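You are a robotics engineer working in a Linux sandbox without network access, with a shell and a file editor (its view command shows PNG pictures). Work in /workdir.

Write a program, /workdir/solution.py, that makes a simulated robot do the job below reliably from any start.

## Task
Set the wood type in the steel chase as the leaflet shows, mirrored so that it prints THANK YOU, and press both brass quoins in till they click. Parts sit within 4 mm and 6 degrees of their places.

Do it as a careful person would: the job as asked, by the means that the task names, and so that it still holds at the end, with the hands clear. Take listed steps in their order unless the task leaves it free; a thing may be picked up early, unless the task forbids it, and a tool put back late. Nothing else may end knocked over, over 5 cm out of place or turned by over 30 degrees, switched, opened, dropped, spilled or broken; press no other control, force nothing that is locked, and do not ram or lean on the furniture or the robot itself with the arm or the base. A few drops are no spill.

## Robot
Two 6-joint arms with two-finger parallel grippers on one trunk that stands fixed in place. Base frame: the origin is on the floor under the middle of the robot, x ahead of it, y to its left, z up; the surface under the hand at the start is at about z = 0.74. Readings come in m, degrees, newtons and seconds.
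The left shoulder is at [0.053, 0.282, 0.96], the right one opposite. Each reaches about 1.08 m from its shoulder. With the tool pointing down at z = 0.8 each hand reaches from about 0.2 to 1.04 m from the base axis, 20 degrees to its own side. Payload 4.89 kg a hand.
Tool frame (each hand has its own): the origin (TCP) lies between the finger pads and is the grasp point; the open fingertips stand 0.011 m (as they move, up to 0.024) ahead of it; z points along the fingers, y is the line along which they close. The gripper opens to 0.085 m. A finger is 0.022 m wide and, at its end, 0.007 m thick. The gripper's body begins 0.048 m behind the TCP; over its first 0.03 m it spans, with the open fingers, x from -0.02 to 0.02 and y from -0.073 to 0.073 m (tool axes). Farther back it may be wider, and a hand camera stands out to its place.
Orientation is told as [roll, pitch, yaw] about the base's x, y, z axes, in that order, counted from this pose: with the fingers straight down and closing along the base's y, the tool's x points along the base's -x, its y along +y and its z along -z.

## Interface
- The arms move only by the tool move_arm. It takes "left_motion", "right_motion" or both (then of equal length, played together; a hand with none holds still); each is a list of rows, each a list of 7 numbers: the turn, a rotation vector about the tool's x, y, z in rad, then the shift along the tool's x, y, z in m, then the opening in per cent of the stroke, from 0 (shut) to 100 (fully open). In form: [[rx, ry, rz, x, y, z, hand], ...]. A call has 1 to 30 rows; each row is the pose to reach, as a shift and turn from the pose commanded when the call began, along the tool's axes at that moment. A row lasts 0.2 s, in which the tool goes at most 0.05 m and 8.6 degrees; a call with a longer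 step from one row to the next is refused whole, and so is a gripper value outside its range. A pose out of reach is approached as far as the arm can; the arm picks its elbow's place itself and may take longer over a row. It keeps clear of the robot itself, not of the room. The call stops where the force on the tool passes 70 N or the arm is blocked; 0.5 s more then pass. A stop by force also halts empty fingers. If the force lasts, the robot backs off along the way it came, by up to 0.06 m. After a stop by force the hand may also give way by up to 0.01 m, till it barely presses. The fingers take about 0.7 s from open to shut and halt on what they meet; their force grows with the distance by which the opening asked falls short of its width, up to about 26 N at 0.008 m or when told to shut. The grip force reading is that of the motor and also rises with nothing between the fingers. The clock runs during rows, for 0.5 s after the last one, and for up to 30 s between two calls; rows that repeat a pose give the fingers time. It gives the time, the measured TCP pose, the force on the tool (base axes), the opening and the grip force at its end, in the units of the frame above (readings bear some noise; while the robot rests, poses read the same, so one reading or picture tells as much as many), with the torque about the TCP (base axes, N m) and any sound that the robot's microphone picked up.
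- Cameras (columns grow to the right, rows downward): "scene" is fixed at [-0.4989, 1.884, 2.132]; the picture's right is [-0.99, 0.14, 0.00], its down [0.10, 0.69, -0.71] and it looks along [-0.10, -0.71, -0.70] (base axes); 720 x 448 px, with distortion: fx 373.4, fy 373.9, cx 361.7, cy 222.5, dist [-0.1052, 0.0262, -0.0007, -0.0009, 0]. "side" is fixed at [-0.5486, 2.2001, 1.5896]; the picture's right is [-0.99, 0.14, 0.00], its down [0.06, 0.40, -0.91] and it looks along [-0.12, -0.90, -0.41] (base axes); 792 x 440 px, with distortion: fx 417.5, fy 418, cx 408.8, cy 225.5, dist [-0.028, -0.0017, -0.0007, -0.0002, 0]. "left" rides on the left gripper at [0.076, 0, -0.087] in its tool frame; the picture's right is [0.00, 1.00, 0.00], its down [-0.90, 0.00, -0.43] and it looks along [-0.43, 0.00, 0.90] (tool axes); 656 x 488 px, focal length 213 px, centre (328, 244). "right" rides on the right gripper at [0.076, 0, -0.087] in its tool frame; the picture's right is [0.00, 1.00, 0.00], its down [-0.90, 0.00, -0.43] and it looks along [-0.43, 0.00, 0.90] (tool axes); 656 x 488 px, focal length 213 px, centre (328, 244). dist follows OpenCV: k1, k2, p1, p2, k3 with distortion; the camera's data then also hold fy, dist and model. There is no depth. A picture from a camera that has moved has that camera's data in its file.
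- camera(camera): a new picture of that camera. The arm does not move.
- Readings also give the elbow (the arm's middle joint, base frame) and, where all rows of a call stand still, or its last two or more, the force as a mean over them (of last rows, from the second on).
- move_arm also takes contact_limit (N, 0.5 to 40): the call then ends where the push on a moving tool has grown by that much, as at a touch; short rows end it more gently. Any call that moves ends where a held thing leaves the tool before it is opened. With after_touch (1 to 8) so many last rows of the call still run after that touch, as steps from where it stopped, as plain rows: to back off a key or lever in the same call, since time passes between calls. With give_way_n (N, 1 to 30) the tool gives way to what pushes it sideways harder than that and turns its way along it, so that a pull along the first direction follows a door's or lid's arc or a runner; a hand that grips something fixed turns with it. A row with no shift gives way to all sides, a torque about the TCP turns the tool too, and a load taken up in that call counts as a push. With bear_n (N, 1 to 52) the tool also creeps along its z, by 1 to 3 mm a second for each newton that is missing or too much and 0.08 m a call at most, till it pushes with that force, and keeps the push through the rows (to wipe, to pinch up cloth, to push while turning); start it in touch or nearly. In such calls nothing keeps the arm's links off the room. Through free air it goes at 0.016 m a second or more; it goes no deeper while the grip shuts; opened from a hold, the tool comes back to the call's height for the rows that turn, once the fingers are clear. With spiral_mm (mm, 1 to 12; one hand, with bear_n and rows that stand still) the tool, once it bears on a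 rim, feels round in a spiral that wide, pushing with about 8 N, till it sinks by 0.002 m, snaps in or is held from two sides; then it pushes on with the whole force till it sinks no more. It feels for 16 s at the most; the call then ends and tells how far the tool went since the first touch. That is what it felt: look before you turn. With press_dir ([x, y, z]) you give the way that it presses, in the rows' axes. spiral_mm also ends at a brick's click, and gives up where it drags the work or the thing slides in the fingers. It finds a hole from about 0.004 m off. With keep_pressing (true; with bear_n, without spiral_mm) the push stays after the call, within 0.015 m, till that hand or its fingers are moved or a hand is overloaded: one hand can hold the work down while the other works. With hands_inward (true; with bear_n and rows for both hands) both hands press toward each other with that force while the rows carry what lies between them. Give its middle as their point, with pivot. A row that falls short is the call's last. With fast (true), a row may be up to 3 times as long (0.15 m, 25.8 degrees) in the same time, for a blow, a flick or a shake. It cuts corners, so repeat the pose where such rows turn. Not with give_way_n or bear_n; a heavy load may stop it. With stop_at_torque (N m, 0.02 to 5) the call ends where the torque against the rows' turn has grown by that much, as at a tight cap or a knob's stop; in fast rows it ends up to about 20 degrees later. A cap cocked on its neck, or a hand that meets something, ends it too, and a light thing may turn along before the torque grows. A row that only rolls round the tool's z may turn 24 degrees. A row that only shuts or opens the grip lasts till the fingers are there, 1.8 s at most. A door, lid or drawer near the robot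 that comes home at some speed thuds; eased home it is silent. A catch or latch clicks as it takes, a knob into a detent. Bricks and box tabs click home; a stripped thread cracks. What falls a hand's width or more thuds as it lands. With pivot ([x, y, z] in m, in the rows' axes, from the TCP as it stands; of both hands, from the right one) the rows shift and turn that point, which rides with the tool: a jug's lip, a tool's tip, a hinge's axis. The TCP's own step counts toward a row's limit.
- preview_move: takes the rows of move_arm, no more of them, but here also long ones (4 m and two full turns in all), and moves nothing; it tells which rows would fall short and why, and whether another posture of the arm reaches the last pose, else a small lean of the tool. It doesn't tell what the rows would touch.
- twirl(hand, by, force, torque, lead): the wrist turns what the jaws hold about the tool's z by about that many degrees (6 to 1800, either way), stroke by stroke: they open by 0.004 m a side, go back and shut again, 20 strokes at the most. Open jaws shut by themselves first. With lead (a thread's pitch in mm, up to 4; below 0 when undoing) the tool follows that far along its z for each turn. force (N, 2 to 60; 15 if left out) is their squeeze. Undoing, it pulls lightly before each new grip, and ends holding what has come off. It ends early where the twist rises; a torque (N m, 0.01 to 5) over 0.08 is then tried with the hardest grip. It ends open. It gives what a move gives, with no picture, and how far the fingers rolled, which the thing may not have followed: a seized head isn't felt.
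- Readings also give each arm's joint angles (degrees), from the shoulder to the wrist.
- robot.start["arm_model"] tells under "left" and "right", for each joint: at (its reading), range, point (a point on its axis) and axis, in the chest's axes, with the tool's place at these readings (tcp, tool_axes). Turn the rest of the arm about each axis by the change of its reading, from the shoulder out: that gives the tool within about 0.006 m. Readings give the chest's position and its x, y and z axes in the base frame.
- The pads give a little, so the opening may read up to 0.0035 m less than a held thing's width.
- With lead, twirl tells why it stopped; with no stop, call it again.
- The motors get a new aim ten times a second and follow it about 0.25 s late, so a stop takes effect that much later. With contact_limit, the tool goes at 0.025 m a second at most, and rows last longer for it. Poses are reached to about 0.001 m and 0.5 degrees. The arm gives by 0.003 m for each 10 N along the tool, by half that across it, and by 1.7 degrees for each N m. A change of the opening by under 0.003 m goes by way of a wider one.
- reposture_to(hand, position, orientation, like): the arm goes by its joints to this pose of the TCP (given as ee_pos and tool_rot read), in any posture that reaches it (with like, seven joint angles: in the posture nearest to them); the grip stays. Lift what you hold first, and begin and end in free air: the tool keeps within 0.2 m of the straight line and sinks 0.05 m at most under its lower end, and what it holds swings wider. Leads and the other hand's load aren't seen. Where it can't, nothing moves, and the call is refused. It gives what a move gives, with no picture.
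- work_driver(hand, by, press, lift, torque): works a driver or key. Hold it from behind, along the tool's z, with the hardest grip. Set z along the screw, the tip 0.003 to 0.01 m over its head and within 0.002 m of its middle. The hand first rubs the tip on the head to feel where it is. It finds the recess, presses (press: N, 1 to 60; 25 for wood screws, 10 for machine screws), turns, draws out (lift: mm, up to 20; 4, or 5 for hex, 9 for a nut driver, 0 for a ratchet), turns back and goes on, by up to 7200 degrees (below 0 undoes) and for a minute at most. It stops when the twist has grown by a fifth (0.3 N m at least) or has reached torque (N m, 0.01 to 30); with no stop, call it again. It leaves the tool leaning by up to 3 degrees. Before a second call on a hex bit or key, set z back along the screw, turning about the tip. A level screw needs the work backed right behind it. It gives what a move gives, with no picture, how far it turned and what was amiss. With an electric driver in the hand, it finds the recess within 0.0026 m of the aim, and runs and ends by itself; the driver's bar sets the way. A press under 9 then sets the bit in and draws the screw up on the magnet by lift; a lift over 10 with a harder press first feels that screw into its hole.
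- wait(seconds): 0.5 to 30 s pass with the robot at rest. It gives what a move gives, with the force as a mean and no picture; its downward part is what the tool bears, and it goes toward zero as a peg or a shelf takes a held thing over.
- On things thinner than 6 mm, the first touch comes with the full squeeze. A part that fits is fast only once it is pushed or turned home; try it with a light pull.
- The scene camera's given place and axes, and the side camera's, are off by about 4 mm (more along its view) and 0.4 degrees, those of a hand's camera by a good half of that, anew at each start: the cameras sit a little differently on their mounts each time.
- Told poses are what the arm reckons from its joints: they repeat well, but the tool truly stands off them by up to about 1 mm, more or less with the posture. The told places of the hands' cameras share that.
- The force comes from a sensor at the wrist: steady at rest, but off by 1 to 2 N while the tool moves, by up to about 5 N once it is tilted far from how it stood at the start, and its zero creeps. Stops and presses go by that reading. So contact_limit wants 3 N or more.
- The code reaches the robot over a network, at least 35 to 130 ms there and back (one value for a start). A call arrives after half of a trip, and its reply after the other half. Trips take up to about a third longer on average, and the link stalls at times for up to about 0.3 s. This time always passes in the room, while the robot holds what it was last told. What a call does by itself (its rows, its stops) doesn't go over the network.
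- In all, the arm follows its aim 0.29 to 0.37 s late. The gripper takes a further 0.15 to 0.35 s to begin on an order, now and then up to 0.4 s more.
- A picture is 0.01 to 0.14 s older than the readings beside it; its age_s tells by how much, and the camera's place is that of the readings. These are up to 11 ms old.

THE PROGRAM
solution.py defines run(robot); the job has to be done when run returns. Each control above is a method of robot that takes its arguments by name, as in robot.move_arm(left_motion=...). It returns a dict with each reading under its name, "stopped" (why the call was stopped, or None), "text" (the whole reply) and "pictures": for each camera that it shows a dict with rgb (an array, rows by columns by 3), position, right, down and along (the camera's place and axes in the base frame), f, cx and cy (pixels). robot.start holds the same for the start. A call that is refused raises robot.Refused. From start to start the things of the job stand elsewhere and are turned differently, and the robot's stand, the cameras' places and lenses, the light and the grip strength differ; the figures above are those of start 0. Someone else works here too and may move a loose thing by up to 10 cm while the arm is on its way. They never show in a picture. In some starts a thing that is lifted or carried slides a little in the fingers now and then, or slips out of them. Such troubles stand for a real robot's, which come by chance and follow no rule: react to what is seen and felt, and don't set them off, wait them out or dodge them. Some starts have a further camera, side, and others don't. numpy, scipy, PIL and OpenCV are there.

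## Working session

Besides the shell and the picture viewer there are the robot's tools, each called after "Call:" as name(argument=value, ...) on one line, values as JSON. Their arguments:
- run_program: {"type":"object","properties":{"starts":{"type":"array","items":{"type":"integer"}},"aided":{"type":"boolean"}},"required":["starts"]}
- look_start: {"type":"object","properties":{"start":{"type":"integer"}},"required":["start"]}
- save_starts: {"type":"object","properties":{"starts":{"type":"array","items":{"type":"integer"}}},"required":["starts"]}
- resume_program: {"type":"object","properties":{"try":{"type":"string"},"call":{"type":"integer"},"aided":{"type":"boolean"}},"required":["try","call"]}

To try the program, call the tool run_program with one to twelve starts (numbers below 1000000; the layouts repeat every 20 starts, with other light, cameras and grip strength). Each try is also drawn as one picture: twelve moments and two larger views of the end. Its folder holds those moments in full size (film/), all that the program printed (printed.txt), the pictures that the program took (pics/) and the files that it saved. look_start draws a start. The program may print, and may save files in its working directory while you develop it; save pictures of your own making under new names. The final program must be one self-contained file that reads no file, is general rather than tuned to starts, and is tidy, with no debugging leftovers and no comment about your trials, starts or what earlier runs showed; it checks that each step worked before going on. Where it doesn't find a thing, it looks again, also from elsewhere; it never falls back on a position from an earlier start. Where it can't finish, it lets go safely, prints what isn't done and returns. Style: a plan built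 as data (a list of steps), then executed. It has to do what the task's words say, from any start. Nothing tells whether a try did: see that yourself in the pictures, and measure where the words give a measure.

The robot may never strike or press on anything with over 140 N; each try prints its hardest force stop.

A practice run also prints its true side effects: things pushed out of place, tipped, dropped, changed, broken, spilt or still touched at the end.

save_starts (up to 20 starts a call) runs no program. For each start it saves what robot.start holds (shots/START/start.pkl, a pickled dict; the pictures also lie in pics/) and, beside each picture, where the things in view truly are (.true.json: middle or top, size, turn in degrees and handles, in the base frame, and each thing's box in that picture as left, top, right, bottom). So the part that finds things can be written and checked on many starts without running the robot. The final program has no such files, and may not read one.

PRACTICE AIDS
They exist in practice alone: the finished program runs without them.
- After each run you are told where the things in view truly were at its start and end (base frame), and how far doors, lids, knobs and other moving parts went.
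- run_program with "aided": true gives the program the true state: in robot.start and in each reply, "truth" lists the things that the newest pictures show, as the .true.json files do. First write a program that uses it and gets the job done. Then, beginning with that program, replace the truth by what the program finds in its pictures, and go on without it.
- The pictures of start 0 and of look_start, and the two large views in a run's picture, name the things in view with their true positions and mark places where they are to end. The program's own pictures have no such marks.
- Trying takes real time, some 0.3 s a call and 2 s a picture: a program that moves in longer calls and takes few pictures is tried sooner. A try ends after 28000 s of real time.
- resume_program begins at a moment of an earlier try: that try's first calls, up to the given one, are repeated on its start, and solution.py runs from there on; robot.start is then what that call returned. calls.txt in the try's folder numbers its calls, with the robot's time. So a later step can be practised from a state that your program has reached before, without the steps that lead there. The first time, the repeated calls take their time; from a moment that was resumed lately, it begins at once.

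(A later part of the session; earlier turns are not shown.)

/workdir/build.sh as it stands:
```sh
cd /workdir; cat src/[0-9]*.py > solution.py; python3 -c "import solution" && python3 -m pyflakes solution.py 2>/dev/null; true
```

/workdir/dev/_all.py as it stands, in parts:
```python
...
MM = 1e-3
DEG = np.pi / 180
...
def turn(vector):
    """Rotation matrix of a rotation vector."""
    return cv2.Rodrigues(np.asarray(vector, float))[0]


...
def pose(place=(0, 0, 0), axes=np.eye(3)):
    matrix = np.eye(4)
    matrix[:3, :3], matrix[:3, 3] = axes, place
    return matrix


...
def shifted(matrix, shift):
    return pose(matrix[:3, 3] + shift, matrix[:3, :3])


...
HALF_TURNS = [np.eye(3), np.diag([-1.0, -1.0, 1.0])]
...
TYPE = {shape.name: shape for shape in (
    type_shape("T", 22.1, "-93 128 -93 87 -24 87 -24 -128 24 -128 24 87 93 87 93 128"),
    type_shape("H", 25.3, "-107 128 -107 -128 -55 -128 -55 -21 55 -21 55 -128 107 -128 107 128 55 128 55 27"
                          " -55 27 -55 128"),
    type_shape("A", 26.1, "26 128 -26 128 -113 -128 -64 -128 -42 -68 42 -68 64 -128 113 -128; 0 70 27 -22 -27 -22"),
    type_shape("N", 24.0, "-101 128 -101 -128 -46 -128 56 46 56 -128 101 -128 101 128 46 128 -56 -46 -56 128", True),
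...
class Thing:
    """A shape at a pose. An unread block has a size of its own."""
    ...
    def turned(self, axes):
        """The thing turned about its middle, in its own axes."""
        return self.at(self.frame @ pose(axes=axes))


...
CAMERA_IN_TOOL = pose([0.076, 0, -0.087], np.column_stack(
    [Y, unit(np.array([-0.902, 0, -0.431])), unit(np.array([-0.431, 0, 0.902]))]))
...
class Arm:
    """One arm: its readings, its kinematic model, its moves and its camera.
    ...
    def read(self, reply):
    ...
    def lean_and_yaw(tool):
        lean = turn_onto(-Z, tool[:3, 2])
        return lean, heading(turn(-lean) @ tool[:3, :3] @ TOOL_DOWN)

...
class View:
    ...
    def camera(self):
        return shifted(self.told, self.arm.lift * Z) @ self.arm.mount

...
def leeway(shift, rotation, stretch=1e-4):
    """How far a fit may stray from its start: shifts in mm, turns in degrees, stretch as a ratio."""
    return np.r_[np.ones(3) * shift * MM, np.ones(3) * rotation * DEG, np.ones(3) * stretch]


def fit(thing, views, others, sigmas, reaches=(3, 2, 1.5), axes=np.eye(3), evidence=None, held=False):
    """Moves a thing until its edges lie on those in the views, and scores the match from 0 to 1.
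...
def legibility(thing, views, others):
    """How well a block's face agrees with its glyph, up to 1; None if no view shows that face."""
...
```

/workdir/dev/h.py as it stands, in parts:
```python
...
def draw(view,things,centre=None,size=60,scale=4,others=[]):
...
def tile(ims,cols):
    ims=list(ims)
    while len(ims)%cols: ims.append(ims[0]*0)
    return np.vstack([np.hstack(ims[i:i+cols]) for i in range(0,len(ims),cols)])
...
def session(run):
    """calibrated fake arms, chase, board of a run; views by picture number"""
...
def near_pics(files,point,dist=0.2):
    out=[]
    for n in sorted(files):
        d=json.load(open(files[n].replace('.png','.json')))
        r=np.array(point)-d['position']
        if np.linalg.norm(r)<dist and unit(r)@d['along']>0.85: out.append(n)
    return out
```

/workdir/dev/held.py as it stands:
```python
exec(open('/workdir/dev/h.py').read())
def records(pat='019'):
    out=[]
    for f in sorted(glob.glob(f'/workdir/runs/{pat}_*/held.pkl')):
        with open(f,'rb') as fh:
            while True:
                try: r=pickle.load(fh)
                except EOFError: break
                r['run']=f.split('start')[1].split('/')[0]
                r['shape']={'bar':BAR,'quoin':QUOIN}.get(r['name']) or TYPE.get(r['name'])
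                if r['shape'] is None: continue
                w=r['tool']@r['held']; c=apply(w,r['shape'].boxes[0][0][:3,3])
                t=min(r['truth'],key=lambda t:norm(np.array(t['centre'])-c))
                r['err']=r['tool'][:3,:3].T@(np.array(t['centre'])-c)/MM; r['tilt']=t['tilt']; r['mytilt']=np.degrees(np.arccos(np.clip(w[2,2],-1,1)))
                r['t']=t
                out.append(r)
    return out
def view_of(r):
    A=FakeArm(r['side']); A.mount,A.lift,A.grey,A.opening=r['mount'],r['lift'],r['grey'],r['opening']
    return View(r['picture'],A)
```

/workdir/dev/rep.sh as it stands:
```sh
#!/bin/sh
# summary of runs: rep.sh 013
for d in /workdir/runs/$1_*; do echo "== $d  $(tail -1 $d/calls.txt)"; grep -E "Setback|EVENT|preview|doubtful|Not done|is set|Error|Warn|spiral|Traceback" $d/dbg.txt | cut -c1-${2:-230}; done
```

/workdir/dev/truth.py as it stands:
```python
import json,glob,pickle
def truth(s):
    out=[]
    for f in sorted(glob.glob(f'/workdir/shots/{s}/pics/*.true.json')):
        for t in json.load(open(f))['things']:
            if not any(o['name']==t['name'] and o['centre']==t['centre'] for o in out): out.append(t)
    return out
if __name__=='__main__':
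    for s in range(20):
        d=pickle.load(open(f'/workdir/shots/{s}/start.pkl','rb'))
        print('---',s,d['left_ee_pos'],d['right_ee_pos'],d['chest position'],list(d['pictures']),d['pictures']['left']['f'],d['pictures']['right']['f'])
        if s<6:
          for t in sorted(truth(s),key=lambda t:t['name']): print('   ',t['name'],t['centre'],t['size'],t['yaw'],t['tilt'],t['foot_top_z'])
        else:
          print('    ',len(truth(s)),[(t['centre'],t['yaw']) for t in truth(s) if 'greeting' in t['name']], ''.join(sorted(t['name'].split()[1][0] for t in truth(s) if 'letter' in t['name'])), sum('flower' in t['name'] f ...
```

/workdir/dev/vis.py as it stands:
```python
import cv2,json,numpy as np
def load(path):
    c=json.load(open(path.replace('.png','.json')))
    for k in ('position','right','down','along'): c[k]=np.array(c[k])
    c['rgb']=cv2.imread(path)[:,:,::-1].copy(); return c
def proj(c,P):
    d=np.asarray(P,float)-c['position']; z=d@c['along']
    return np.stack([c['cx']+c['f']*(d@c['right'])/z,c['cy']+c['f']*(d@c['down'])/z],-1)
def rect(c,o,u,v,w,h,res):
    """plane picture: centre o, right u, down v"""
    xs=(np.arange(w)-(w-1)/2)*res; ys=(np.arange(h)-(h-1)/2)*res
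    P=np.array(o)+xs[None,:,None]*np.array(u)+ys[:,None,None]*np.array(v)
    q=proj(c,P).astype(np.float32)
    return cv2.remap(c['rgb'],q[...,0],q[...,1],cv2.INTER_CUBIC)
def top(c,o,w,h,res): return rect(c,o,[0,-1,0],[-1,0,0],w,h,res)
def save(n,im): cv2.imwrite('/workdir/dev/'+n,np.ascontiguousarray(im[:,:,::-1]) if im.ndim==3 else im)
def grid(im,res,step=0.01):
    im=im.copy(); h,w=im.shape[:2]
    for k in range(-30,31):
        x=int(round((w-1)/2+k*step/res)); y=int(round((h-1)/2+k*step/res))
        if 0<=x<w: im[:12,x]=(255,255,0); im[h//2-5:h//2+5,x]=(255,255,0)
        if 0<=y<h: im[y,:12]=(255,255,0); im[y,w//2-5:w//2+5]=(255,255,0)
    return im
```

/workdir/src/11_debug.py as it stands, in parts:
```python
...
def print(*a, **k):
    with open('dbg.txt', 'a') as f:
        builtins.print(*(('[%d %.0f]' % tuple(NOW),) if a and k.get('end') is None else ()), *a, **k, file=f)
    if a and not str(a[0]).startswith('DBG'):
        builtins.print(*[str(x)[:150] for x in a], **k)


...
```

```bash
cd /workdir; sh dev/rep.sh 019 200; grep -h "DBG latest" runs/019_*/dbg.txt | awk '{print $NF}' | sort -n | tr '\n' ' '
```

```text
== /workdir/runs/019_start24  654 727.1 s move_arm
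[593 652] DBG EVENT right [0.565 0.063 0.799] 0.0 t: 652.1 | heard: snap | stopped in row 7 (right hand): the force on the tool changed by as much as was asked; the commanded pose now lies on the row'
[641 708] DBG EVENT right [0.512 0.063 0.799] 0.0 t: 708.2 | heard: snap | stopped in row 7 (right hand): the force on the tool changed by as much as was asked; the commanded pose now lies on the row'
[654 727] THANK YOU is set and both quoins have clicked.
== /workdir/runs/019_start30  661 675.3 s move_arm
[193 192] Setback at 'set the H': something is in the way at the H
[492 489] Setback at 'set the flower': the fingers did not close on the flower as they should
[597 600] DBG EVENT left [ 0.565 -0.037  0.799] 0.0 t: 599.6 | heard: snap | stopped in row 7 (left hand): the force on the tool changed by as much as was asked; the commanded pose now lies on the row
[649 660] DBG EVENT right [ 0.513 -0.039  0.799] 0.0 t: 659.5 | heard: snap
[650 660] DBG EVENT right [ 0.513 -0.04   0.839] 0.0 t: 660.5 | heard: pop
[661 675] THANK YOU is set and both quoins have clicked.
== /workdir/runs/019_start32  595 632.7 s move_arm
[526 549] DBG EVENT right [0.566 0.062 0.8  ] 0.0 t: 548.6 | heard: snap | stopped in row 7 (right hand): the force on the tool changed by as much as was asked; the commanded pose now lies on the row'
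[582 614] DBG EVENT left [0.513 0.063 0.799] 0.0 t: 613.7 | heard: snap | stopped in row 8 (left hand): the force on the tool changed by as much as was asked; the commanded pose now lies on the row's 
[595 633] THANK YOU is set and both quoins have clicked.
== /workdir/runs/019_start33  827 900.6 s move_arm
[464 504] DBG EVENT left [0.5   0.057 0.827] 0.0 t: 503.7 | stopped in row 3 (left hand): the held thing left the tool; the commanded pose is now the measured one
[464 504] Setback at 'set the O': the part slipped out of the fingers
[548 590] Setback at 'set the flower': the fingers find no room at the flower
[551 596] Setback at 'set the flower': the fingers find no room at the flower
[554 600] Setback at 'set the flower': the fingers find no room at the flower
[621 655] Setback at 'set the flower': the flower is not where it was
[728 775] DBG EVENT right [0.565 0.111 0.8  ] 0.0 t: 774.6 | heard: snap | stopped in row 7 (right hand): the force on the tool changed by as much as was asked; the commanded pose now lies on the row'
[814 882] DBG EVENT left [0.512 0.111 0.799] 0.0 t: 882.3 | heard: snap | stopped in row 7 (left hand): the force on the tool changed by as much as was asked; the commanded pose now lies on the row's 
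[827 901] THANK YOU is set and both quoins have clicked.
== /workdir/runs/019_start35  768 898.1 s move_arm
[222 252] Setback at 'set the H': the H is not where it was
[247 282] Setback at 'set the H': the H is not where it was
[272 312] Setback at 'set the H': the H is not where it was
[506 576] Setback at 'set the Y': the Y is not where it was
[704 815] DBG EVENT left [0.566 0.063 0.799] 0.0 t: 814.8 | heard: snap | stopped in row 7 (left hand): the force on the tool changed by as much as was asked; the commanded pose now lies on the row's 
[755 879] DBG EVENT right [0.513 0.063 0.8  ] 0.0 t: 878.7 | heard: snap | stopped in row 8 (right hand): the force on the tool changed by as much as was asked; the commanded pose now lies on the row'
[768 898] THANK YOU is set and both quoins have clicked.
== /workdir/runs/019_start36  642 700.0 s move_arm
[482 503] DBG EVENT right [0.468 0.027 0.825] 0.0 t: 503.0 | stopped in row 20 (right hand): the held thing left the tool; the commanded pose is now the measured one
[482 503] Setback at 'put in the far quoin': the part slipped out of the fingers
[579 620] DBG EVENT left [0.565 0.062 0.8  ] 0.0 t: 619.9 | heard: snap | stopped in row 7 (left hand): the force on the tool changed by as much as was asked; the commanded pose now lies on the row's 
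[629 681] DBG EVENT left [0.512 0.062 0.799] 0.0 t: 681.1 | heard: snap | stopped in row 7 (left hand): the force on the tool changed by as much as was asked; the commanded pose now lies on the row's 
[642 700] THANK YOU is set and both quoins have clicked.
== /workdir/runs/019_start37  780 915.2 s move_arm
[334 376] DBG EVENT left [0.555 0.051 0.826] 0.0 t: 376.4 | stopped in row 16 (left hand): the held thing left the tool; the commanded pose is now the measured one
[334 376] Setback at 'set the K': the part slipped out of the fingers
[532 602] DBG preview [[0.559, -0.227, 0.798, 0.405], [-0.13, -0.974, -0.186, -0.053], [0.819, 0.0, -0.574, 0.766], [0.0, 0.0, 0.0, 1.0]] right hand would fall short: row 11 (row 11: the arm would mee
[575 656] DBG EVENT right [ 0.433 -0.008  0.825] 0.0 t: 655.9 | stopped in row 14 (right hand): the held thing left the tool; the commanded pose is now the measured one
[575 656] Setback at 'set the flower': the part slipped out of the fingers
[681 783] DBG EVENT left [0.564 0.061 0.8  ] 0.0 t: 783.0 | heard: snap | stopped in row 8 (left hand): the force on the tool changed by as much as was asked; the commanded pose now lies on the row's 
[768 898] DBG EVENT right [0.51  0.061 0.799] 0.0 t: 898.1 | heard: snap
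[769 899] DBG EVENT right [0.512 0.059 0.839] 0.0 t: 899.4 | heard: pop
[780 915] THANK YOU is set and both quoins have clicked.
== /workdir/runs/019_start39  730 834.2 s move_arm
[119 124] Setback at 'lay the spacing bar': the fingers met something at the bar
[559 620] DBG EVENT left [0.543 0.224 0.825] 0.0 t: 619.6 | stopped in row 8 (left hand): the held thing left the tool; the commanded pose is now the measured one
[559 620] Setback at 'put in the far quoin': the part slipped out of the fingers
[631 707] DBG EVENT left [0.565 0.061 0.799] 0.0 t: 707.2 | heard: snap | stopped in row 8 (left hand): the force on the tool changed by as much as was asked; the commanded pose now lies on the row's 
[717 815] DBG EVENT left [0.514 0.061 0.799] 0.0 t: 814.9 | heard: snap | stopped in row 7 (left hand): the force on the tool changed by as much as was asked; the commanded pose now lies on the row's 
[730 834] THANK YOU is set and both quoins have clicked.
0.02 0.04 0.66 0.67 0.69 0.69 0.7 0.7 0.71 0.72 0.72 0.74 0.76 0.76 0.77 0.77 0.77 0.77 0.78 0.78 0.79 0.79 0.79 0.79 0.8 0.8 0.8 0.8 0.8 0.8 0.81 0.81 0.82 0.82 0.83 0.84 0.84 0.84 0.84 0.85 0.85 0.85 0.85 0.85 0.86 0.86 0.86 0.87 0.87 0.87 0.87 0.87 0.87 0.88 0.88 0.88 0.88 0.88 0.88 0.88 0.88 0.88 0.89 0.89 0.89 0.9 0.9 0.9 0.9 0.9 0.9 0.91 0.91 0.91 0.91 0.91 0.91 0.92 0.92 0.92 0.92 0.92 0.92 0.92 0.92 0.93 0.93 0.93 0.93 0.93 0.93 0.93 0.94 0.94 0.94 0.94 0.94 0.94 0.94 0.94 0.94 0.94 0.94 0.94 0.94 0.95 0.95 0.95 0.95 0.95 0.95 0.95 0.95 0.95 0.96 0.96 0.96 0.96 0.96 0.96 0.96 0.97 0.97 0.97 0.97 0.97 0.97 0.98 0.98 
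```

```bash
cd /workdir; tail -32 runs/019_start30/dbg.txt | cut -c1-330; echo; tail -30 runs/019_start37/dbg.txt | cut -c1-330; ls runs/019_start37
```

```text
[581 583] DBG chase chase  [ 538.7 -100.1  764. ] yaw  -89.9 up [ 0. -0.  1.] s 0.74 False
[585 587] DBG lowered [-60.3  26.2   5. ] -5.5 -5.7 None [-0.3 -0.4  0.3]
[585 587] DBG slid [-60.3  26.2   5. ] -0.060700000000000004 [-0.3 -0.4  0.3]
[592 592] DBG chase chase  [ 538.6 -100.4  764.1] yaw  -90.0 up [ 0. -0.  1.] s 0.81 False
DBG form T [-0.2 -0.2  0. ] 0.91 0.93; DBG form H [0.3 0.1 0.1] 0.87 0.91; DBG form A [-0.4 -0.2  0. ] 0.88 0.87; DBG form N [-0.1 -0.1  0.1] 0.83 0.88; DBG form K [ 0.2 -0.3  0.1] 0.87 0.84; DBG form flower [-0.2  0.3 -0. ] 0.94 0.94; DBG form Y [-0.1  0.5  0. ] 0.93 0.93; DBG form O [0.2 0.  0. ] 0.87 0.87; DBG form U [-0. -0.
[592 592] DBG STEP press the far quoin
[597 600] DBG EVENT left [ 0.565 -0.037  0.799] 0.0 t: 599.6 | heard: snap | stopped in row 7 (left hand): the force on the tool changed by as much as was asked; the commanded pose now lies on the row's line, as far along as the tool got
[597 600] DBG touch 0.7752000000000001 t: 599.6 | heard: snap | stopped in row 7 (left hand): the force on the tool changed by as much as was asked; the commanded pose now lies on the row's line, as far along as the tool got
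[598 602] DBG press 12 0.7751 t: 601.9 [-2.7  1.3 11.9]
[599 603] DBG STEP put in the near quoin
[617 624] DBG found quoin  [ 427.8 -215.6  750.4] yaw  113.6 up [-0.  0.  1.] s 0.78 False
[617 624] DBG plan quoin  [ 427.8 -215.6  750.4] yaw  113.6 up [-0.  0.  1.] s 0.78 True right [[-1.0, 0.0, -0.0, -0.006], [0.0, 1.0, -0.0, 0.0], [0.0, 0.0, -1.0, 0.028], [0.0, 0.0, 0.0, 1.0]] 0.041999996187200864 None
[623 629] DBG pick quoin  [ 428.  -216.1  750.5] yaw  113.9 up [-0.  0.  1.] s 0.76 True [ 0.2 -0.5  0. ]
[623 629] DBG latest 0.87
[627 634] DBG closed 0.0301 0.029999996187200863 [-0.4 -0.   0.6] [ 0.1 -0.9  1.2]
[633 641] DBG held 0.0301 0.78 [-1.44 -0.06  0.01] [-0.    0.01 -0.  ]
[633 641] DBG held 0.0301 0.8 [-4.27 -0.45  3.36] [ 0.   -1.61 -0.01]
[633 641] DBG chase chase  [ 539.1 -100.7  764.1] yaw  -90.0 up [ 0. -0.  1.] s 0.88 False
[637 646] DBG lowered [-60.2 -26.    4.2] -6.3 -6.1 None [ 0.5 -0.6  0.1]
[637 646] DBG slid [-60.2 -26.    4.2] -0.060700000000000004 [ 0.5 -0.6  0.1]
[644 651] DBG chase chase  [ 538.5 -101.1  763.9] yaw  -90.0 up [ 0. -0.  1.] s 0.83 False
DBG form T [-0.5  0.   0. ] 0.9 0.91; DBG form H [0.3 0.1 0. ] 0.88 0.92; DBG form A [-0.6 -0.2  0. ] 0.91 0.86; DBG form N [-0.3 -0.2  0. ] 0.85 0.86; DBG form K [ 0.  -0.3  0. ] 0.93 0.94; DBG form flower [-0.3  0.5 -0. ] 0.95 0.95; DBG form Y [-0.   0.6 -0. ] 0.89 0.88; DBG form O [ 0.2  0.1 -0. ] 0.9 0.9; DBG form U [0.3 0. 
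[644 651] DBG STEP press the near quoin
[648 657] DBG touch 0.7752 t: 657.2 | stopped in row 7 (right hand): the force on the tool changed by as much as was asked; the commanded pose now lies on the row's line, as far along as the tool got
[649 660] DBG EVENT right [ 0.513 -0.039  0.799] 0.0 t: 659.5 | heard: snap
[649 660] DBG press 12 0.7752 t: 659.5 | heard: snap [-1.4 -1.7 11.3]
[650 660] DBG EVENT right [ 0.513 -0.04   0.839] 0.0 t: 660.5 | heard: pop
[650 660] DBG STEP check the locked form
[659 671] DBG chase chase  [ 538.5 -101.3  764. ] yaw  -90.2 up [ 0. -0.  1.] s 0.71 False
DBG form T [-0.9 -0.2  0.1] 0.89 0.9; DBG form H [-0.3  0.1  0. ] 0.86 0.88; DBG form A [-0.7  0.1 -0. ] 0.87 0.87; DBG form N [-0.4 -0.1 -0.1] 0.82 0.83; DBG form K [-0.2 -0.3  0. ] 0.87 0.88; DBG form flower [-0.6  0.9  0. ] 0.9 0.9; DBG form Y [-0.3  1.  -0. ] 0.86 0.86; DBG form O [-0.1  0.4  0. ] 0.85 0.85; DBG form U [0.3 
[659 671] DBG STEP take the hands away
[661 675] THANK YOU is set and both quoins have clicked.

[681 783] DBG touch 0.7753 t: 783.0 | heard: snap | stopped in row 8 (left hand): the force on the tool changed by as much as was asked; the commanded pose now lies on the row's line, as far along as the tool got
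[682 786] DBG press 12 0.7752 t: 785.5 [-3.3  1.3 12.5]
[683 787] DBG STEP put in the near quoin
[700 808] DBG found quoin  [ 424.8 -107.6  748. ] yaw -116.5 up [-1. -0.  0.] s 0.69 False
[700 808] DBG plan quoin  [ 424.8 -107.6  748. ] yaw -116.5 up [-1. -0.  0.] s 0.69 True right [[0.574, 0.0, 0.819, -0.022], [0.0, -1.0, 0.0, 0.0], [0.819, 0.0, -0.574, 0.015], [0.0, 0.0, 0.0, 1.0]] 0.041999991242951354 [[-0.895, -0.446, 0.0, 0.398], [0.446, -0.895, 0.0, -0.112], [-0.0, 0.0, 1.0, 0.75], [0.0, 0.0, 0.0, 1.0]]
[707 820] DBG pick quoin  [ 425.1 -107.7  748. ] yaw -115.0 up [-1.  0.  0.] s 0.85 True [ 0.3 -0.1  0.1]
[707 820] DBG latest 0.91
[710 825] DBG closed 0.0299 0.029999991242951357 [-0.  -0.1  0.5] [-0.5 -0.3  0.1]
[733 856] DBG found quoin  [ 396.9 -111.2  750.4] yaw  153.4 up [-0.  0.  1.] s 0.74 False
[733 856] DBG plan quoin  [ 396.9 -111.2  750.4] yaw  153.4 up [-0.  0.  1.] s 0.74 True right [[-1.0, 0.0, -0.0, -0.006], [0.0, 1.0, -0.0, 0.0], [0.0, 0.0, -1.0, 0.028], [0.0, 0.0, 0.0, 1.0]] 0.04199996239887338 None
[739 860] DBG pick quoin  [ 397.  -111.7  750.5] yaw  154.5 up [0. 0. 1.] s 0.69 True [ 0.1 -0.5  0.1]
[739 860] DBG latest 0.84
[744 866] DBG closed 0.0299 0.02999996239887338 [-0.8  0.3 -0.1] [0.3 0.  0.3]
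[750 875] DBG held 0.0299 0.63 [ 1.89 -0.75  0.02] [-0.   -0.01  0.01]
[750 875] DBG held 0.0299 0.69 [-0.34 -1.03  2.72] [-0.03 -1.56  0.01]
[750 875] DBG chase chase  [538.   -1.5 764.8] yaw  -90.1 up [-0. -0.  1.] s 0.76 False
[755 882] DBG lowered [-61.1 -25.9   5.6] -4.9 -5.4 None [-2.7  0.6  0.3]
[755 882] DBG slid [-61.1 -25.9   5.6] -0.060700000000000004 [-2.7  0.6  0.3]
[762 888] DBG chase chase  [538.   -2.3 764.5] yaw  -90.1 up [-0. -0.  1.] s 0.72 False
DBG form T [-1.2 -0.3 -0. ] 0.84 0.87; DBG form H [-0.5  0.1  0. ] 0.83 0.87; DBG form A [-1.1  0.1  0. ] 0.8 0.85; DBG form N [-0.9  0.1  0. ] 0.78 0.72; DBG form K [-0.4 -0.1  0. ] 0.93 0.93; DBG form flower [-0.5  0.   0. ] 0.9 0.92; DBG form Y [-0.6 -0.1 -0. ] 0.88 0.88; DBG form O [-0.7 -0.1  0. ] 0.84 0.86; DBG form U [-0.
[762 888] DBG STEP press the near quoin
[767 896] DBG touch 0.7748 t: 895.8 | stopped in row 7 (right hand): the force on the tool changed by as much as was asked; the commanded pose now lies on the row's line, as far along as the tool got
[768 898] DBG EVENT right [0.51  0.061 0.799] 0.0 t: 898.1 | heard: snap
[768 898] DBG press 12 0.7748 t: 898.1 | heard: snap [-2.8 -2.8 14.2]
[769 899] DBG EVENT right [0.512 0.059 0.839] 0.0 t: 899.4 | heard: pop
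[769 899] DBG STEP check the locked form
[778 911] DBG chase chase  [537.9  -2.  764.6] yaw  -90.1 up [-0.  0.  1.] s 0.67 False
DBG form T [-0.5  0.1 -0.1] 0.87 0.9; DBG form H [-1.2  0.3 -0. ] 0.79 0.84; DBG form A [-1.   0.5 -0.1] 0.75 0.81; DBG form N [-0.6  0.3 -0.1] 0.76 0.81; DBG form K [-0.2  0.1 -0.1] 0.83 0.86; DBG form flower [-0.3  0.2 -0.1] 0.88 0.89; DBG form Y [ 0.1  0.1 -0.1] 0.82 0.84; DBG form O [-0.4  0.  -0.1] 0.81 0.84; DBG form U [ 0
[778 911] DBG STEP take the hands away
[780 915] THANK YOU is set and both quoins have clicked.
calls.txt
dbg.txt
film
film.png
held.pkl
pics
printed.txt
solution.py
```

```bash
cd /workdir; ls runs/019_start37/pics | sort -n | tail -12; ls runs/019_start37/film; sed -n 760,772p runs/019_start37/calls.txt; cat runs/019_start37/printed.txt | tail; grep -h -B3 -A3 "pop" runs/017_*/dbg.txt runs/016*/dbg.txt | cut -c1-200
```

```text
811_right.json
811_right.png
814_right.json
814_right.png
817_right.json
817_right.png
827_right.json
827_right.png
831_right.json
831_right.png
834_right.json
834_right.png
00_0s.png
01_34s.png
02_68s.png
03_106s.png
04_159s.png
05_224s.png
06_310s.png
07_430s.png
08_594s.png
09_695s.png
10_816s.png
11_915s.png
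760 885.6 s preview_move
761 887.7 s move_arm
762 887.9 s camera
763 888.2 s preview_move
764 891.6 s move_arm
765 892.6 s move_arm
766 893.6 s move_arm
767 895.8 s move_arm
768 898.1 s move_arm
769 899.4 s move_arm
770 899.5 s preview_move
771 903.1 s move_arm
772 903.2 s camera
Setback at 'set the K': the part slipped out of the fingers
Setback at 'set the flower': the part slipped out of the fingers
THANK YOU is set and both quoins have clicked.
[858 981] DBG held 0.03 0.83 [-1.73 -0.43  2.76] [-0.03  3.2   0.02]
[858 981] DBG chase chase  [539.5   0.4 764.4] yaw  -90.1 up [0. 0. 1.] s 0.91 False
[862 985] DBG lowered [-60.5 -26.5  10.6] 0.1 -7.9 stopped in row 5 (left hand): the force on the tool changed by as much as was asked; the commanded pose now lies on the row's line, as far along as t
[863 986] DBG EVENT left [0.515 0.069 0.808] 0.03 t: 985.9 | heard: pop
[864 987] DBG lowered [-60.3 -25.8  10.5] 0.0 -7.9 stopped in row 4 (left hand): the force on the tool changed by as much as was asked; the commanded pose now lies on the row's line, as far along as t
[867 991] DBG lowered [-60.6 -24.9   3.2] -7.3 -7.9 None [-5.2 -0.7  1.8]
[867 991] DBG slid [-60.6 -24.9   3.2] -0.060700000000000004 [-5.2 -0.7  1.8]
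```

View /workdir/runs/019_start37/film.png

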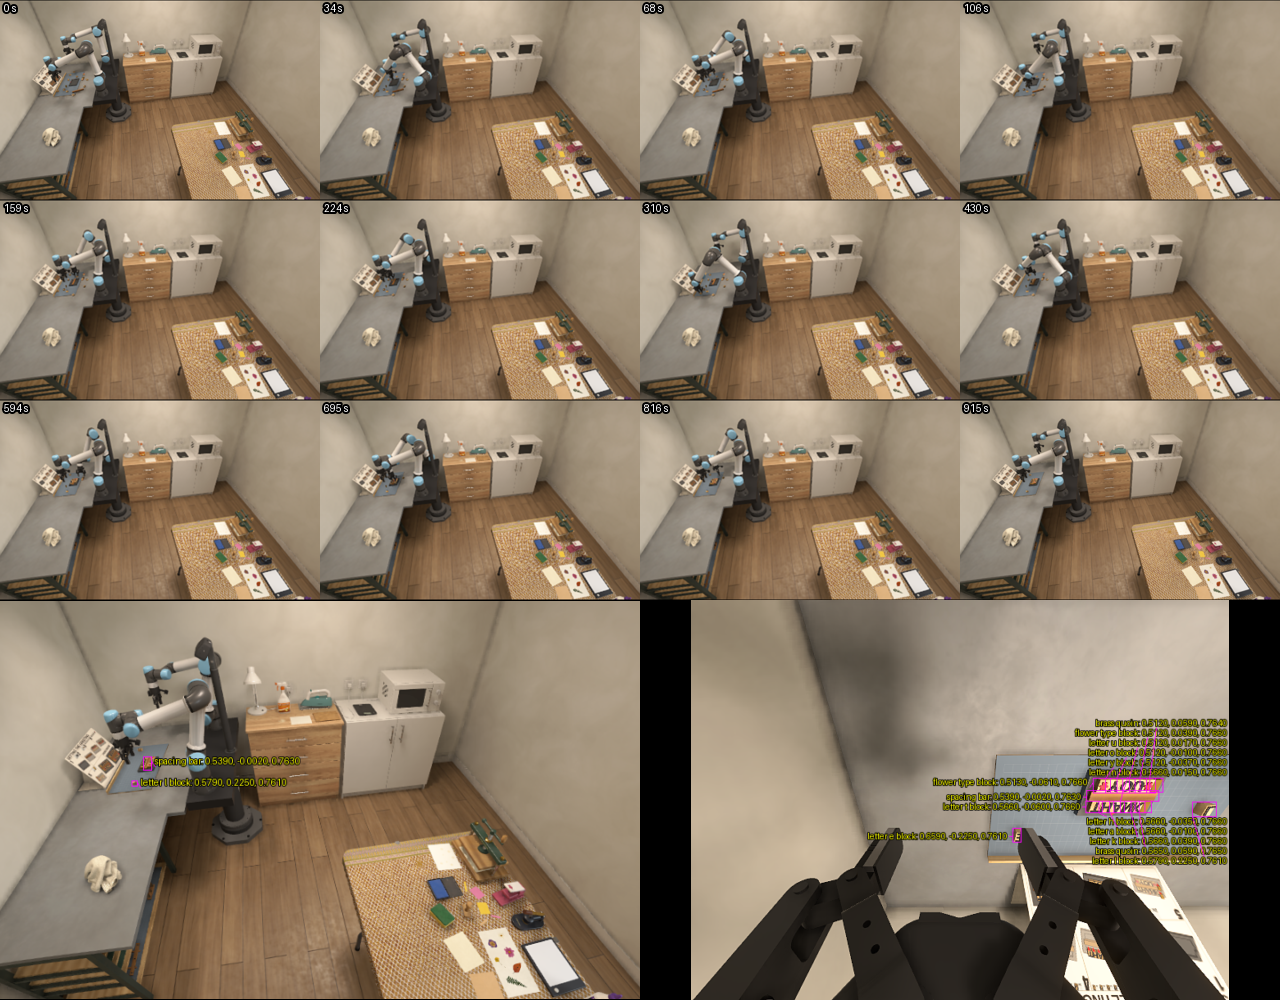

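```bash
cd /workdir; cat > solution.py <<'EOF'
import numpy as np
def run(robot):
    st={'r':robot.start}
    def show(tag,r):
        st['r']=r
        print(tag, np.round(r['right_ee_pos'],4), np.round(r['right_contact_force'],1), [l for l in r['text'].split('\n') if 'heard' in l])
    def go(p,n=2,**k):
        d=np.array(p)-st['r']['right_ee_pos']
        rows=[[0,0,0,-d[0]*i/n,d[1]*i/n,-d[2]*i/n,0] for i in range(1,n+1)]
        show('go',robot.move_arm(right_motion=rows,**k))
    def press(x,y,forces):
        go([x,y,0.82],3); go([x,y,0.806]); go([x,y,0.79],8,contact_limit=5)
        for f in forces:
            show('bear %d'%f,robot.move_arm(right_motion=[[0]*7]*8,bear_n=f))
        p=np.array(st['r']['right_ee_pos']); go(p+[0,0,0.02],4)
    print(robot.start['right_tool_rot'])
    print('far'); press(0.565,0.061,(12,25))
    print('near'); press(0.512,0.061,(12,25))
    print('far'); press(0.565,0.061,(12,))
    print('near'); press(0.512,0.061,(12,))
    go([0.512,0.061,0.86])
    robot.camera(camera='right')
EOF
```

```text
(no output)
```

Call:
resume_program(try="019_start37", call=769, aided=true)

```text
start 37: the program ran to its end; ended at 940 s after 24 calls; force stops 0; side effects: none; picture: runs/020_start37/film.png
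truly, at the start (base frame, m): spacing bar middle [0.429, 0.23, 0.756], turned 24.0 degrees; letter t block middle [0.53, -0.146, 0.761], turned 126.0 degrees; letter h block middle [0.619, -0.315, 0.757], turned 39.0 degrees; letter a block middle [0.724, 0.187, 0.761], turned 86.0 degrees; letter n block middle [0.637, 0.172, 0.761], turned 173.0 degrees; letter k block middle [0.358, 0.135, 0.752], turned 171.0 degrees; flower type block middle [0.434, -0.201, 0.756], turned 102.0 degrees; letter y block middle [0.474, 0.314, 0.757], turned 134.0 degrees; letter o block middle [0.354, -0.04, 0.752], turned 129.0 degrees; letter u block middle [0.645, -0.079, 0.761], turned -168.0 degrees; flower type block middle [0.428, -0.058, 0.75], turned -13.0 degrees; brass quoin middle [0.425, -0.108, 0.748], turned 172.0 degrees; brass quoin middle [0.631, 0.091, 0.759], turned -162.0 degrees; letter l block middle [0.579, 0.225, 0.761], turned -85.0 degrees; letter e block middle [0.659, -0.225, 0.761], turned 86.0 degrees; steel chase middle [0.539, 0.0, 0.756], turned -90.0 degrees
truly, at the end (base frame, m): spacing bar middle [0.54, -0.002, 0.763], turned -90.0 degrees; letter t block middle [0.566, -0.06, 0.766], turned -90.0 degrees; letter h block middle [0.566, -0.035, 0.766], turned -90.0 degrees; letter a block middle [0.566, -0.009, 0.766], turned -90.0 degrees; letter n block middle [0.566, 0.016, 0.766], turned 90.0 degrees; letter k block middle [0.566, 0.039, 0.766], turned -90.0 degrees; flower type block middle [0.513, -0.06, 0.766], turned -90.0 degrees; letter y block middle [0.513, -0.037, 0.766], turned -90.0 degrees; letter o block middle [0.513, -0.009, 0.766], turned 90.0 degrees; letter u block middle [0.513, 0.017, 0.766], turned -90.0 degrees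; flower type block middle [0.513, 0.04, 0.766], turned 90.0 degrees; brass quoin middle [0.513, 0.059, 0.765], turned -89.0 degrees; brass quoin middle [0.566, 0.059, 0.765], turned -89.0 degrees; steel chase middle [0.539, -0.002, 0.756], turned -90.0 degrees; greeting work board middle [0.599, 0.0, 0.755], turned -90.0 degrees; letter l block middle [0.579, 0.225, 0.761], turned -85.0 degrees
[0.0, 0.0, 0.1]
far
go [0.5651 0.0611 0.8199] [-0.5  0.3  0.1] []
go [0.5647 0.0608 0.8064] [-0.2  0.   0.2] []
go [0.5649 0.0608 0.7991] [0.  0.  0.7] []
bear 12 [0.5649 0.0608 0.7991] [-2.1 -2.1 11. ] []
bear 25 [0.5651 0.0609 0.799 ] [-5.7 -4.7 26.1] []
go [0.5649 0.061  0.8075] [ 0.1  0.2 -0.5] []
near
go [0.5123 0.0608 0.8201] [0.1 0.  0.1] []
go [0.5112 0.0612 0.8057] [ 0.5 -0.3  0.6] []
go [0.5123 0.0611 0.7991] [-0.2 -0.3  0.6] ['heard: snap']
bear 12 [0.5124 0.0611 0.7991] [-2.3 -2.4 11.6] []
bear 25 [0.5125 0.0613 0.799 ] [-5.3 -4.6 24.7] []
go [0.5125 0.0613 0.8073] [ 0.4  0.4 -0.4] []
far
go [0.5646 0.0604 0.8205] [ 0.  -0.1  0.1] []
go [0.5646 0.0613 0.8059] [0.  0.  0.2] []
go [0.5655 0.0611 0.799 ] [ 0.1 -0.2  0.6] []
bear 12 [0.5655 0.0611 0.799 ] [-2.  -2.3 10.9] []
go [0.5652 0.0613 0.8136] [ 0.  -0.4 -0.2] []
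near
go [0.512  0.0603 0.8204] [ 0.5  0.4 -0.2] []
go [0.5121 0.0611 0.8057] [ 0.7  0.2 -0.1] []
go [0.5121 0.0612 0.7992] [0.7 0.2 1. ] []
bear 12 [0.5122 0.0613 0.7992] [-1.8 -2.3 11.7] []
go [0.5118 0.0613 0.8136] [ 0.3  0.1 -0.5] []
go [0.5117 0.0608 0.8596] [ 0.5  0.  -0.9] []
```

```bash
cd /workdir; sh build.sh; cat > dev/t8.py <<'EOF'
exec(open('/workdir/dev/held.py').read())
R=records()
for run in sorted({r['run'] for r in R}):
  for side in ('left','right'):
    D=[];L=[]
    for r in R:
        if r['run']!=run or r['side']!=side: continue
        v=view_of(r); c=shifted(v.told,r['lift']*Z)
        D.append((c[:3,3]-(r['tool']@CAMERA_IN_TOOL)[:3,3])/MM); L.append(r['tool'][:3,:3].T@D[-1])
    D=np.array(D);L=np.array(L); print(run,side,len(D),'base',D.mean(0).round(2),D.std(0).round(2),' tool',L.mean(0).round(2),L.std(0).round(2),'lift',round(r['lift']/MM,2))
for r in [r for r in R if r['run']=='37' and r['side']=='right']:
    v=view_of(r); c=shifted(v.told,r['lift']*Z)
    print(r['tag'],r['name'],r['tool'][:3,3].round(3),round(Arm.lean_and_yaw(r['tool'])[1]/DEG),((c[:3,3]-(r['tool']@CAMERA_IN_TOOL)[:3,3])/MM).round(2),'err base',(r['tool'][:3,:3]@r['err']).round(1))
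EOF
python3 dev/t8.py
```

```text
24 left 12 base [ 0.14  0.32 -0.25] [0.2  0.3  0.15]  tool [-0.17  0.03  0.25] [0.41 0.24 0.15] lift 0.02
24 right 31 base [ 0.61  0.59 -0.84] [0.19 0.25 0.14]  tool [0.12 0.24 0.82] [0.62 0.63 0.15] lift 0.02
30 left 21 base [ 0.01 -0.68 -0.39] [0.22 0.3  0.18]  tool [-0.7  -0.06  0.39] [0.28 0.17 0.18] lift 0.02
30 right 20 base [-0.37 -1.24 -0.94] [0.18 0.3  0.13]  tool [-0.95 -0.3   0.91] [0.81 0.45 0.13] lift 0.02
32 left 27 base [ 0.27  0.26 -0.37] [0.22 0.25 0.12]  tool [-0.1   0.2   0.37] [0.38 0.24 0.12] lift 0.02
32 right 12 base [ 0.89  0.44 -0.87] [0.22 0.29 0.17]  tool [0.27 0.73 0.87] [0.45 0.56 0.17] lift 0.02
33 left 30 base [ 0.25  0.37 -0.39] [0.19 0.29 0.19]  tool [-0.11  0.21  0.36] [0.48 0.22 0.2 ] lift 0.02
33 right 17 base [ 0.71  0.69 -0.9 ] [0.14 0.28 0.18]  tool [0.12 0.29 0.85] [0.72 0.65 0.41] lift 0.02
35 left 18 base [-0.15  0.39 -0.35] [0.15 0.26 0.17]  tool [-0.01 -0.1   0.35] [0.45 0.23 0.17] lift 0.02
35 right 23 base [-0.09  0.86 -0.79] [0.18 0.3  0.15]  tool [ 0.27 -0.28  0.8 ] [0.71 0.43 0.17] lift 0.02
36 left 20 base [-0.45 -0.03 -0.31] [0.18 0.23 0.16]  tool [-0.18 -0.24  0.28] [0.21 0.41 0.16] lift 0.02
36 right 23 base [-0.7   0.37 -0.75] [0.28 0.26 0.19]  tool [-0.05 -0.36  0.75] [0.58 0.55 0.19] lift 0.02
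37 left 22 base [-0.52  0.02 -0.3 ] [0.24 0.24 0.11]  tool [-0.16 -0.33  0.3 ] [0.3  0.41 0.11] lift 0.02
37 right 27 base [-0.99  0.46 -1.  ] [0.23 0.23 0.18]  tool [ 0.   -0.28  0.96] [0.69 0.87 0.3 ] lift 0.02
39 left 28 base [-0.07 -0.46 -0.33] [0.21 0.28 0.16]  tool [-0.45  0.06  0.32] [0.27 0.26 0.15] lift 0.02
39 right 15 base [-0.44 -0.95 -0.7 ] [0.21 0.26 0.17]  tool [-0.74 -0.21  0.7 ] [0.62 0.49 0.17] lift 0.02
closed T [ 0.53 -0.15  0.79] 127 [-1.31  0.79 -1.1 ] err base [ 0.8 -1.1  0.5]
held T [ 0.57 -0.05  0.82] -90 [-0.88  0.11 -1.16] err base [-0.4  1.5 -2.5]
release T [ 0.57 -0.06  0.8 ] -90 [-1.12  0.35 -0.67] err base [ 0.9 -1.7 -2.1]
closed H [ 0.62 -0.32  0.78] 39 [-0.99  0.62 -0.98] err base [0.4 0.7 0.3]
held H [ 0.57 -0.03  0.82] -90 [-1.43  0.2  -0.6 ] err base [-0.3 -0.3 -0.4]
release H [ 0.56 -0.03  0.8 ] -90 [-1.27  0.3  -0.9 ] err base [ 0.9  0.3 -0.5]
closed flower [ 0.42 -0.2   0.78] 102 [-0.81  0.64 -0.83] err base [ 0.3 -1.2 -0.3]
held flower [ 0.51 -0.05  0.82] -90 [-1.24  0.25 -1.1 ] err base [ 0.1  1.2 -0.2]
release flower [ 0.51 -0.06  0.8 ] -90 [-1.02  0.49 -0.87] err base [ 0.6 -0.3 -0.3]
closed O [ 0.35 -0.04  0.78] -51 [-0.66  0.29 -1.  ] err base [ 0.2 -0.4  0.5]
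held O [ 0.51 -0.01  0.82] -90 [-1.1   0.4  -0.96] err base [-0.6 -0.2  0.4]
release O [ 0.51 -0.01  0.8 ] -90 [-0.86  0.4  -1.1 ] err base [ 1.  -0.2 -0.3]
closed U [ 0.65 -0.08  0.79] 12 [-0.68  0.71 -1.  ] err base [0.  0.3 0.5]
held U [0.51 0.02 0.82] 90 [-1.24  0.85 -1.  ] err base [-0.1  0.5 -1.5]
release U [0.51 0.02 0.8 ] 90 [-0.8   0.95 -1.2 ] err base [ 0.7  0.4 -1. ]
closed flower [ 0.41 -0.05  0.77] -12 [-0.67  0.82 -0.77] err base [ 1.7  0.  -0.3]
release flower [ 0.41 -0.05  0.78] -58 [-1.12  0.4  -1.46] err base [-0.1  0.4 -1.7]
closed flower [ 0.4  -0.04  0.78] 123 [-1.41  0.63 -0.9 ] err base [ 0.  -0.6  0.5]
release flower [ 0.43 -0.01  0.82] 55 [-0.59  0.31 -1.03] err base [-17.9 -14.1 -46.7]
closed flower [ 0.42 -0.02  0.78] -93 [-0.95  0.23 -0.97] err base [ 0.1 -0.5  0.5]
held flower [0.51 0.05 0.82] -90 [-1.    0.31 -1.03] err base [-0.1 -0.4  0. ]
release flower [0.51 0.04 0.8 ] -90 [-1.05  0.35 -0.83] err base [ 0.8  0.1 -0.2]
closed quoin [ 0.41 -0.1   0.77] -25 [-0.61  0.52 -0.87] err base [-0.1 -0.3 -0. ]
release quoin [ 0.42 -0.12  0.77] -27 [-0.83  0.38 -1.3 ] err base [ 0.3 -0.5 -0.4]
closed quoin [ 0.4  -0.11  0.78] 155 [-1.08  0.65 -1.1 ] err base [ 1.  -0.4 -0.5]
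held quoin [0.51 0.07 0.83] -90 [-0.94  0.15 -1.17] err base [ 0.6  0.9 -0.3]
release quoin [0.51 0.06 0.8 ] -90 [-1.05  0.25 -0.97] err base [ 0.8 -0.7 -0.4]
```

```bash
cd /workdir; grep -H "DBG lowered" runs/017_*/dbg.txt runs/019_*/dbg.txt | grep -v None | sed 's/stopped in row/STOP/; s/(.*got//' | cut -c1-150; echo; grep -h "DBG lowered" runs/019_*/dbg.txt | wc -l; grep -H -E "DBG (bar foot|borne|spiral)" runs/019_*/dbg.txt | cut -c1-150
```

```text
runs/017_start1/dbg.txt:[641 796] DBG lowered [-62.1  25.9   5.8] -4.7 -12.0 STOP 7  [ 0.3  0.6 -0.5]
runs/017_start33/dbg.txt:[329 388] DBG lowered [-19.4  26.    4.5] -5.5 -7.3 STOP 6  [ 0.4 -0.2  1.2]
runs/017_start33/dbg.txt:[355 421] DBG lowered [-44.4  26.1   2.4] -7.6 -9.0 STOP 7  [-0.1 -0.2  1.8]
runs/017_start8/dbg.txt:[862 985] DBG lowered [-60.5 -26.5  10.6] 0.1 -7.9 STOP 5  [-0.3 -1.4 -0.9]
runs/017_start8/dbg.txt:[864 987] DBG lowered [-60.3 -25.8  10.5] 0.0 -7.9 STOP 4  [-2.3 -1.  -1.1]

96
runs/019_start24/dbg.txt:[129 133] DBG bar foot -0.009984575312167562 t: 132.7 | stopped in row 8 (left hand): the force on the tool changed by as muc
runs/019_start30/dbg.txt:[130 126] DBG bar foot -0.002965029253970554 t: 125.9 | stopped in row 6 (left hand): the force on the tool changed by as muc
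runs/019_start30/dbg.txt:[131 128] DBG borne -0.009870462170850438 t: 128.1
runs/019_start32/dbg.txt:[129 134] DBG bar foot -0.010247011345582967 t: 134.5
runs/019_start33/dbg.txt:[130 141] DBG bar foot -0.010585582922694793 t: 141.0
runs/019_start35/dbg.txt:[129 144] DBG bar foot -0.010190198578265676 t: 143.9 | stopped in row 8 (left hand): the force on the tool changed by as muc
runs/019_start36/dbg.txt:[129 134] DBG bar foot -0.010238403051413669 t: 134.1 | stopped in row 8 (left hand): the force on the tool changed by as muc
runs/019_start37/dbg.txt:[127 136] DBG bar foot -0.00901699257840365 t: 136.3 | stopped in row 8 (left hand): the force on the tool changed by as much
runs/019_start39/dbg.txt:[161 175] DBG bar foot -0.002975873825822886 t: 175.4 | stopped in row 6 (left hand): the force on the tool changed by as muc
runs/019_start39/dbg.txt:[162 178] DBG borne -0.0102758730826822 t: 177.7
```

```bash
cd /workdir; grep -E "^\[(2[0-9][0-9]) " runs/019_start35/dbg.txt | cut -c1-200 | head -40; echo; grep -E "^\[(49[0-9]|50[0-9]|51[0-9]|52[0-9]) " runs/019_start35/dbg.txt | cut -c1-200
```

```text
[201 232] DBG chase chase  [539.1   1.5 764.3] yaw  -90.0 up [-0.  0.  1.] s 0.91 False
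[201 232] DBG STEP set the H
[216 248] DBG found H      [ 340.2 -124.2  750.2] yaw  158.7 up [ 0. -0.  1.] s 0.76 False
[216 248] DBG plan H      [ 340.2 -124.2  750.2] yaw  158.7 up [ 0. -0.  1.] s 0.76 True right [[-1.0, 0.0, -0.0, -0.001], [0.0, 1.0, -0.0, 0.0], [0.0, 0.0, -1.0, 0.027], [0.0, 0.0, 0.0, 1.0]] 0.04199
[222 252] DBG pick H      [ 339.6 -124.5  750. ] yaw  159.4 up [ 0. -0.  1.] s 0.64 True [-0.6 -0.3 -0.2]
[222 252] DBG latest 0.7
[222 252] Setback at 'set the H': the H is not where it was
[226 259] DBG chase chase  [539.1   1.5 764.4] yaw  -90.1 up [-0.  0.  1.] s 0.71 False
[226 259] DBG STEP set the H
[241 278] DBG found H      [ 340.1 -124.1  750.1] yaw  158.5 up [ 0. -0.  1.] s 0.74 False
[241 278] DBG plan H      [ 340.1 -124.1  750.1] yaw  158.5 up [ 0. -0.  1.] s 0.74 True right [[-1.0, 0.0, -0.0, -0.001], [0.0, 1.0, -0.0, 0.0], [0.0, 0.0, -1.0, 0.027], [0.0, 0.0, 0.0, 1.0]] 0.04199
[247 282] DBG pick H      [ 339.6 -124.5  750. ] yaw  159.3 up [0. 0. 1.] s 0.62 True [-0.5 -0.3 -0.1]
[247 282] DBG latest 0.67
[247 282] Setback at 'set the H': the H is not where it was
[251 289] DBG chase chase  [539.1   1.4 764.4] yaw  -90.1 up [-0.  0.  1.] s 0.76 False
[251 289] DBG STEP set the H
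[266 308] DBG found H      [ 340.2 -124.2  750.2] yaw  159.0 up [0. 0. 1.] s 0.76 False
[266 308] DBG plan H      [ 340.2 -124.2  750.2] yaw  159.0 up [0. 0. 1.] s 0.76 True right [[-1.0, 0.0, -0.0, -0.001], [0.0, 1.0, -0.0, 0.0], [0.0, 0.0, -1.0, 0.027], [0.0, 0.0, 0.0, 1.0]] 0.04199996
[272 312] DBG pick H      [ 339.7 -124.5  750. ] yaw  159.8 up [ 0. -0.  1.] s 0.62 True [-0.5 -0.3 -0.2]
[272 312] DBG latest 0.69
[272 312] Setback at 'set the H': the H is not where it was
[276 319] DBG chase chase  [539.2   1.3 764.4] yaw  -90.1 up [-0.  0.  1.] s 0.75 False

[490 561] DBG lowered [ 57.1 -25.9   4.9] -5.1 -5.0 None [-0.6  0.   0.8]
[491 562] DBG slid [ 58.6 -25.7   5. ] 0.058800000000000005 [-2.9  1.2  0.4]
[498 568] DBG chase chase  [539.2   1.4 764.2] yaw  -89.9 up [0. 0. 1.] s 0.88 False
[498 568] DBG STEP set the Y
[498 568] DBG plan Y      [584.2 180.7 759.1] yaw  -31.4 up [-0. -0.  1.] s 0.89 True left [[-1.0, 0.0, -0.0, -0.0], [0.0, 1.0, -0.0, 0.0], [0.0, 0.0, -1.0, 0.027], [0.0, 0.0, 0.0, 1.0]] 0.03599999251
[506 576] DBG pick Y      [584.2 180.6 759. ] yaw  -31.3 up [0. 0. 1.] s 0.58 True [ 0.  -0.2 -0.1]
[506 576] DBG latest 0.04
[506 576] Setback at 'set the Y': the Y is not where it was
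[509 579] DBG chase chase  [539.5  -0.  764.3] yaw  -90.1 up [0. 0. 1.] s 0.79 False
[509 579] DBG STEP set the Y
[524 600] DBG found Y      [573.3 116.6 759.1] yaw  -44.4 up [-0. -0.  1.] s 0.87 True
[524 600] DBG plan Y      [573.3 116.6 759.1] yaw  -44.4 up [-0. -0.  1.] s 0.87 True left [[-1.0, 0.0, -0.0, -0.0], [0.0, 1.0, -0.0, 0.0], [0.0, 0.0, -1.0, 0.027], [0.0, 0.0, 0.0, 1.0]] 0.03599998038
```

```bash
cd /workdir; cat > dev/t9.py <<'EOF'
exec(open('/workdir/dev/h.py').read())
c,b,ns,get,files=session('019_start35')
P=np.array([0.340,-0.1243,0.750])
nn=near_pics(files,P,0.2); print(nn)
H=Thing(TYPE['H'],pose(P,turn(159*DEG*Z)))
ims=[]
for n in nn[:14]:
    v=get(n); 
    for t in (H,H.turned(HALF_TURNS[1])):
        f=fit(t,[v],[],leeway(1,1)); print(n,round(f.score,2),legibility(f,[v],[]),end=' | ')
    print()
    ims.append(draw(v,[],P,70,3))
save(tile(ims,7),'/workdir/dev/o.png') if False else cv2.imwrite('/workdir/dev/o.png',tile(ims,7)[...,::-1])
EOF
python3 dev/t9.py; grep -h "DBG pick" runs/019_*/dbg.txt runs/017_*/dbg.txt | grep -v -E "quoin|bar|unread" | sed 's/.* s //' | awk '{print $1}' | sort -n | head -40 | tr '\n' ' '
```

```text
[234, 237, 240, 243, 247, 250, 253, 261, 264, 267, 270, 274, 277, 280, 288, 291, 294, 297, 300, 304, 307, 375, 378, 381, 384, 388, 391, 394, 398, 456]
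234 0.67 0.9261537194252014 | 234 0.68 0.9071055054664613 | 
237 0.78 0.9163378477096558 | 237 0.75 0.8728662729263307 | 
240 0.81 0.7463717460632325 | 240 0.78 0.7052215337753296 | 
243 0.81 0.8203479051589965 | 243 0.79 0.7629634737968445 | 
247 0.78 0.688927173614502 | 247 0.78 0.6446651220321655 | 
250 0.71 0.5153805017471313 | 250 0.67 0.4497661590576172 | 
253 0.7 0.7660121917724609 | 253 0.68 0.7561224102973938 | 
261 0.71 0.8931369781494141 | 261 0.72 0.897254228591919 | 
264 0.82 0.9035878777503967 | 264 0.79 0.8574494123458862 | 
267 0.72 0.750730037689209 | 267 0.68 0.7267056107521056 | 
270 0.77 0.8263183236122131 | 270 0.76 0.7406737804412842 | 
274 0.77 0.684116005897522 | 274 0.75 0.637233555316925 | 
277 0.67 0.5093338489532471 | 277 0.6 0.42295274138450617 | 
280 0.66 0.653723418712616 | 280 0.65 0.6482706665992738 | 
0.46 0.58 0.62 0.62 0.64 0.67 0.68 0.71 0.74 0.74 0.75 0.76 0.76 0.76 0.76 0.77 0.77 0.78 0.78 0.78 0.78 0.79 0.79 0.79 0.79 0.79 0.80 0.80 0.80 0.81 0.81 0.81 0.81 0.81 0.82 0.82 0.82 0.82 0.82 0.82 
```

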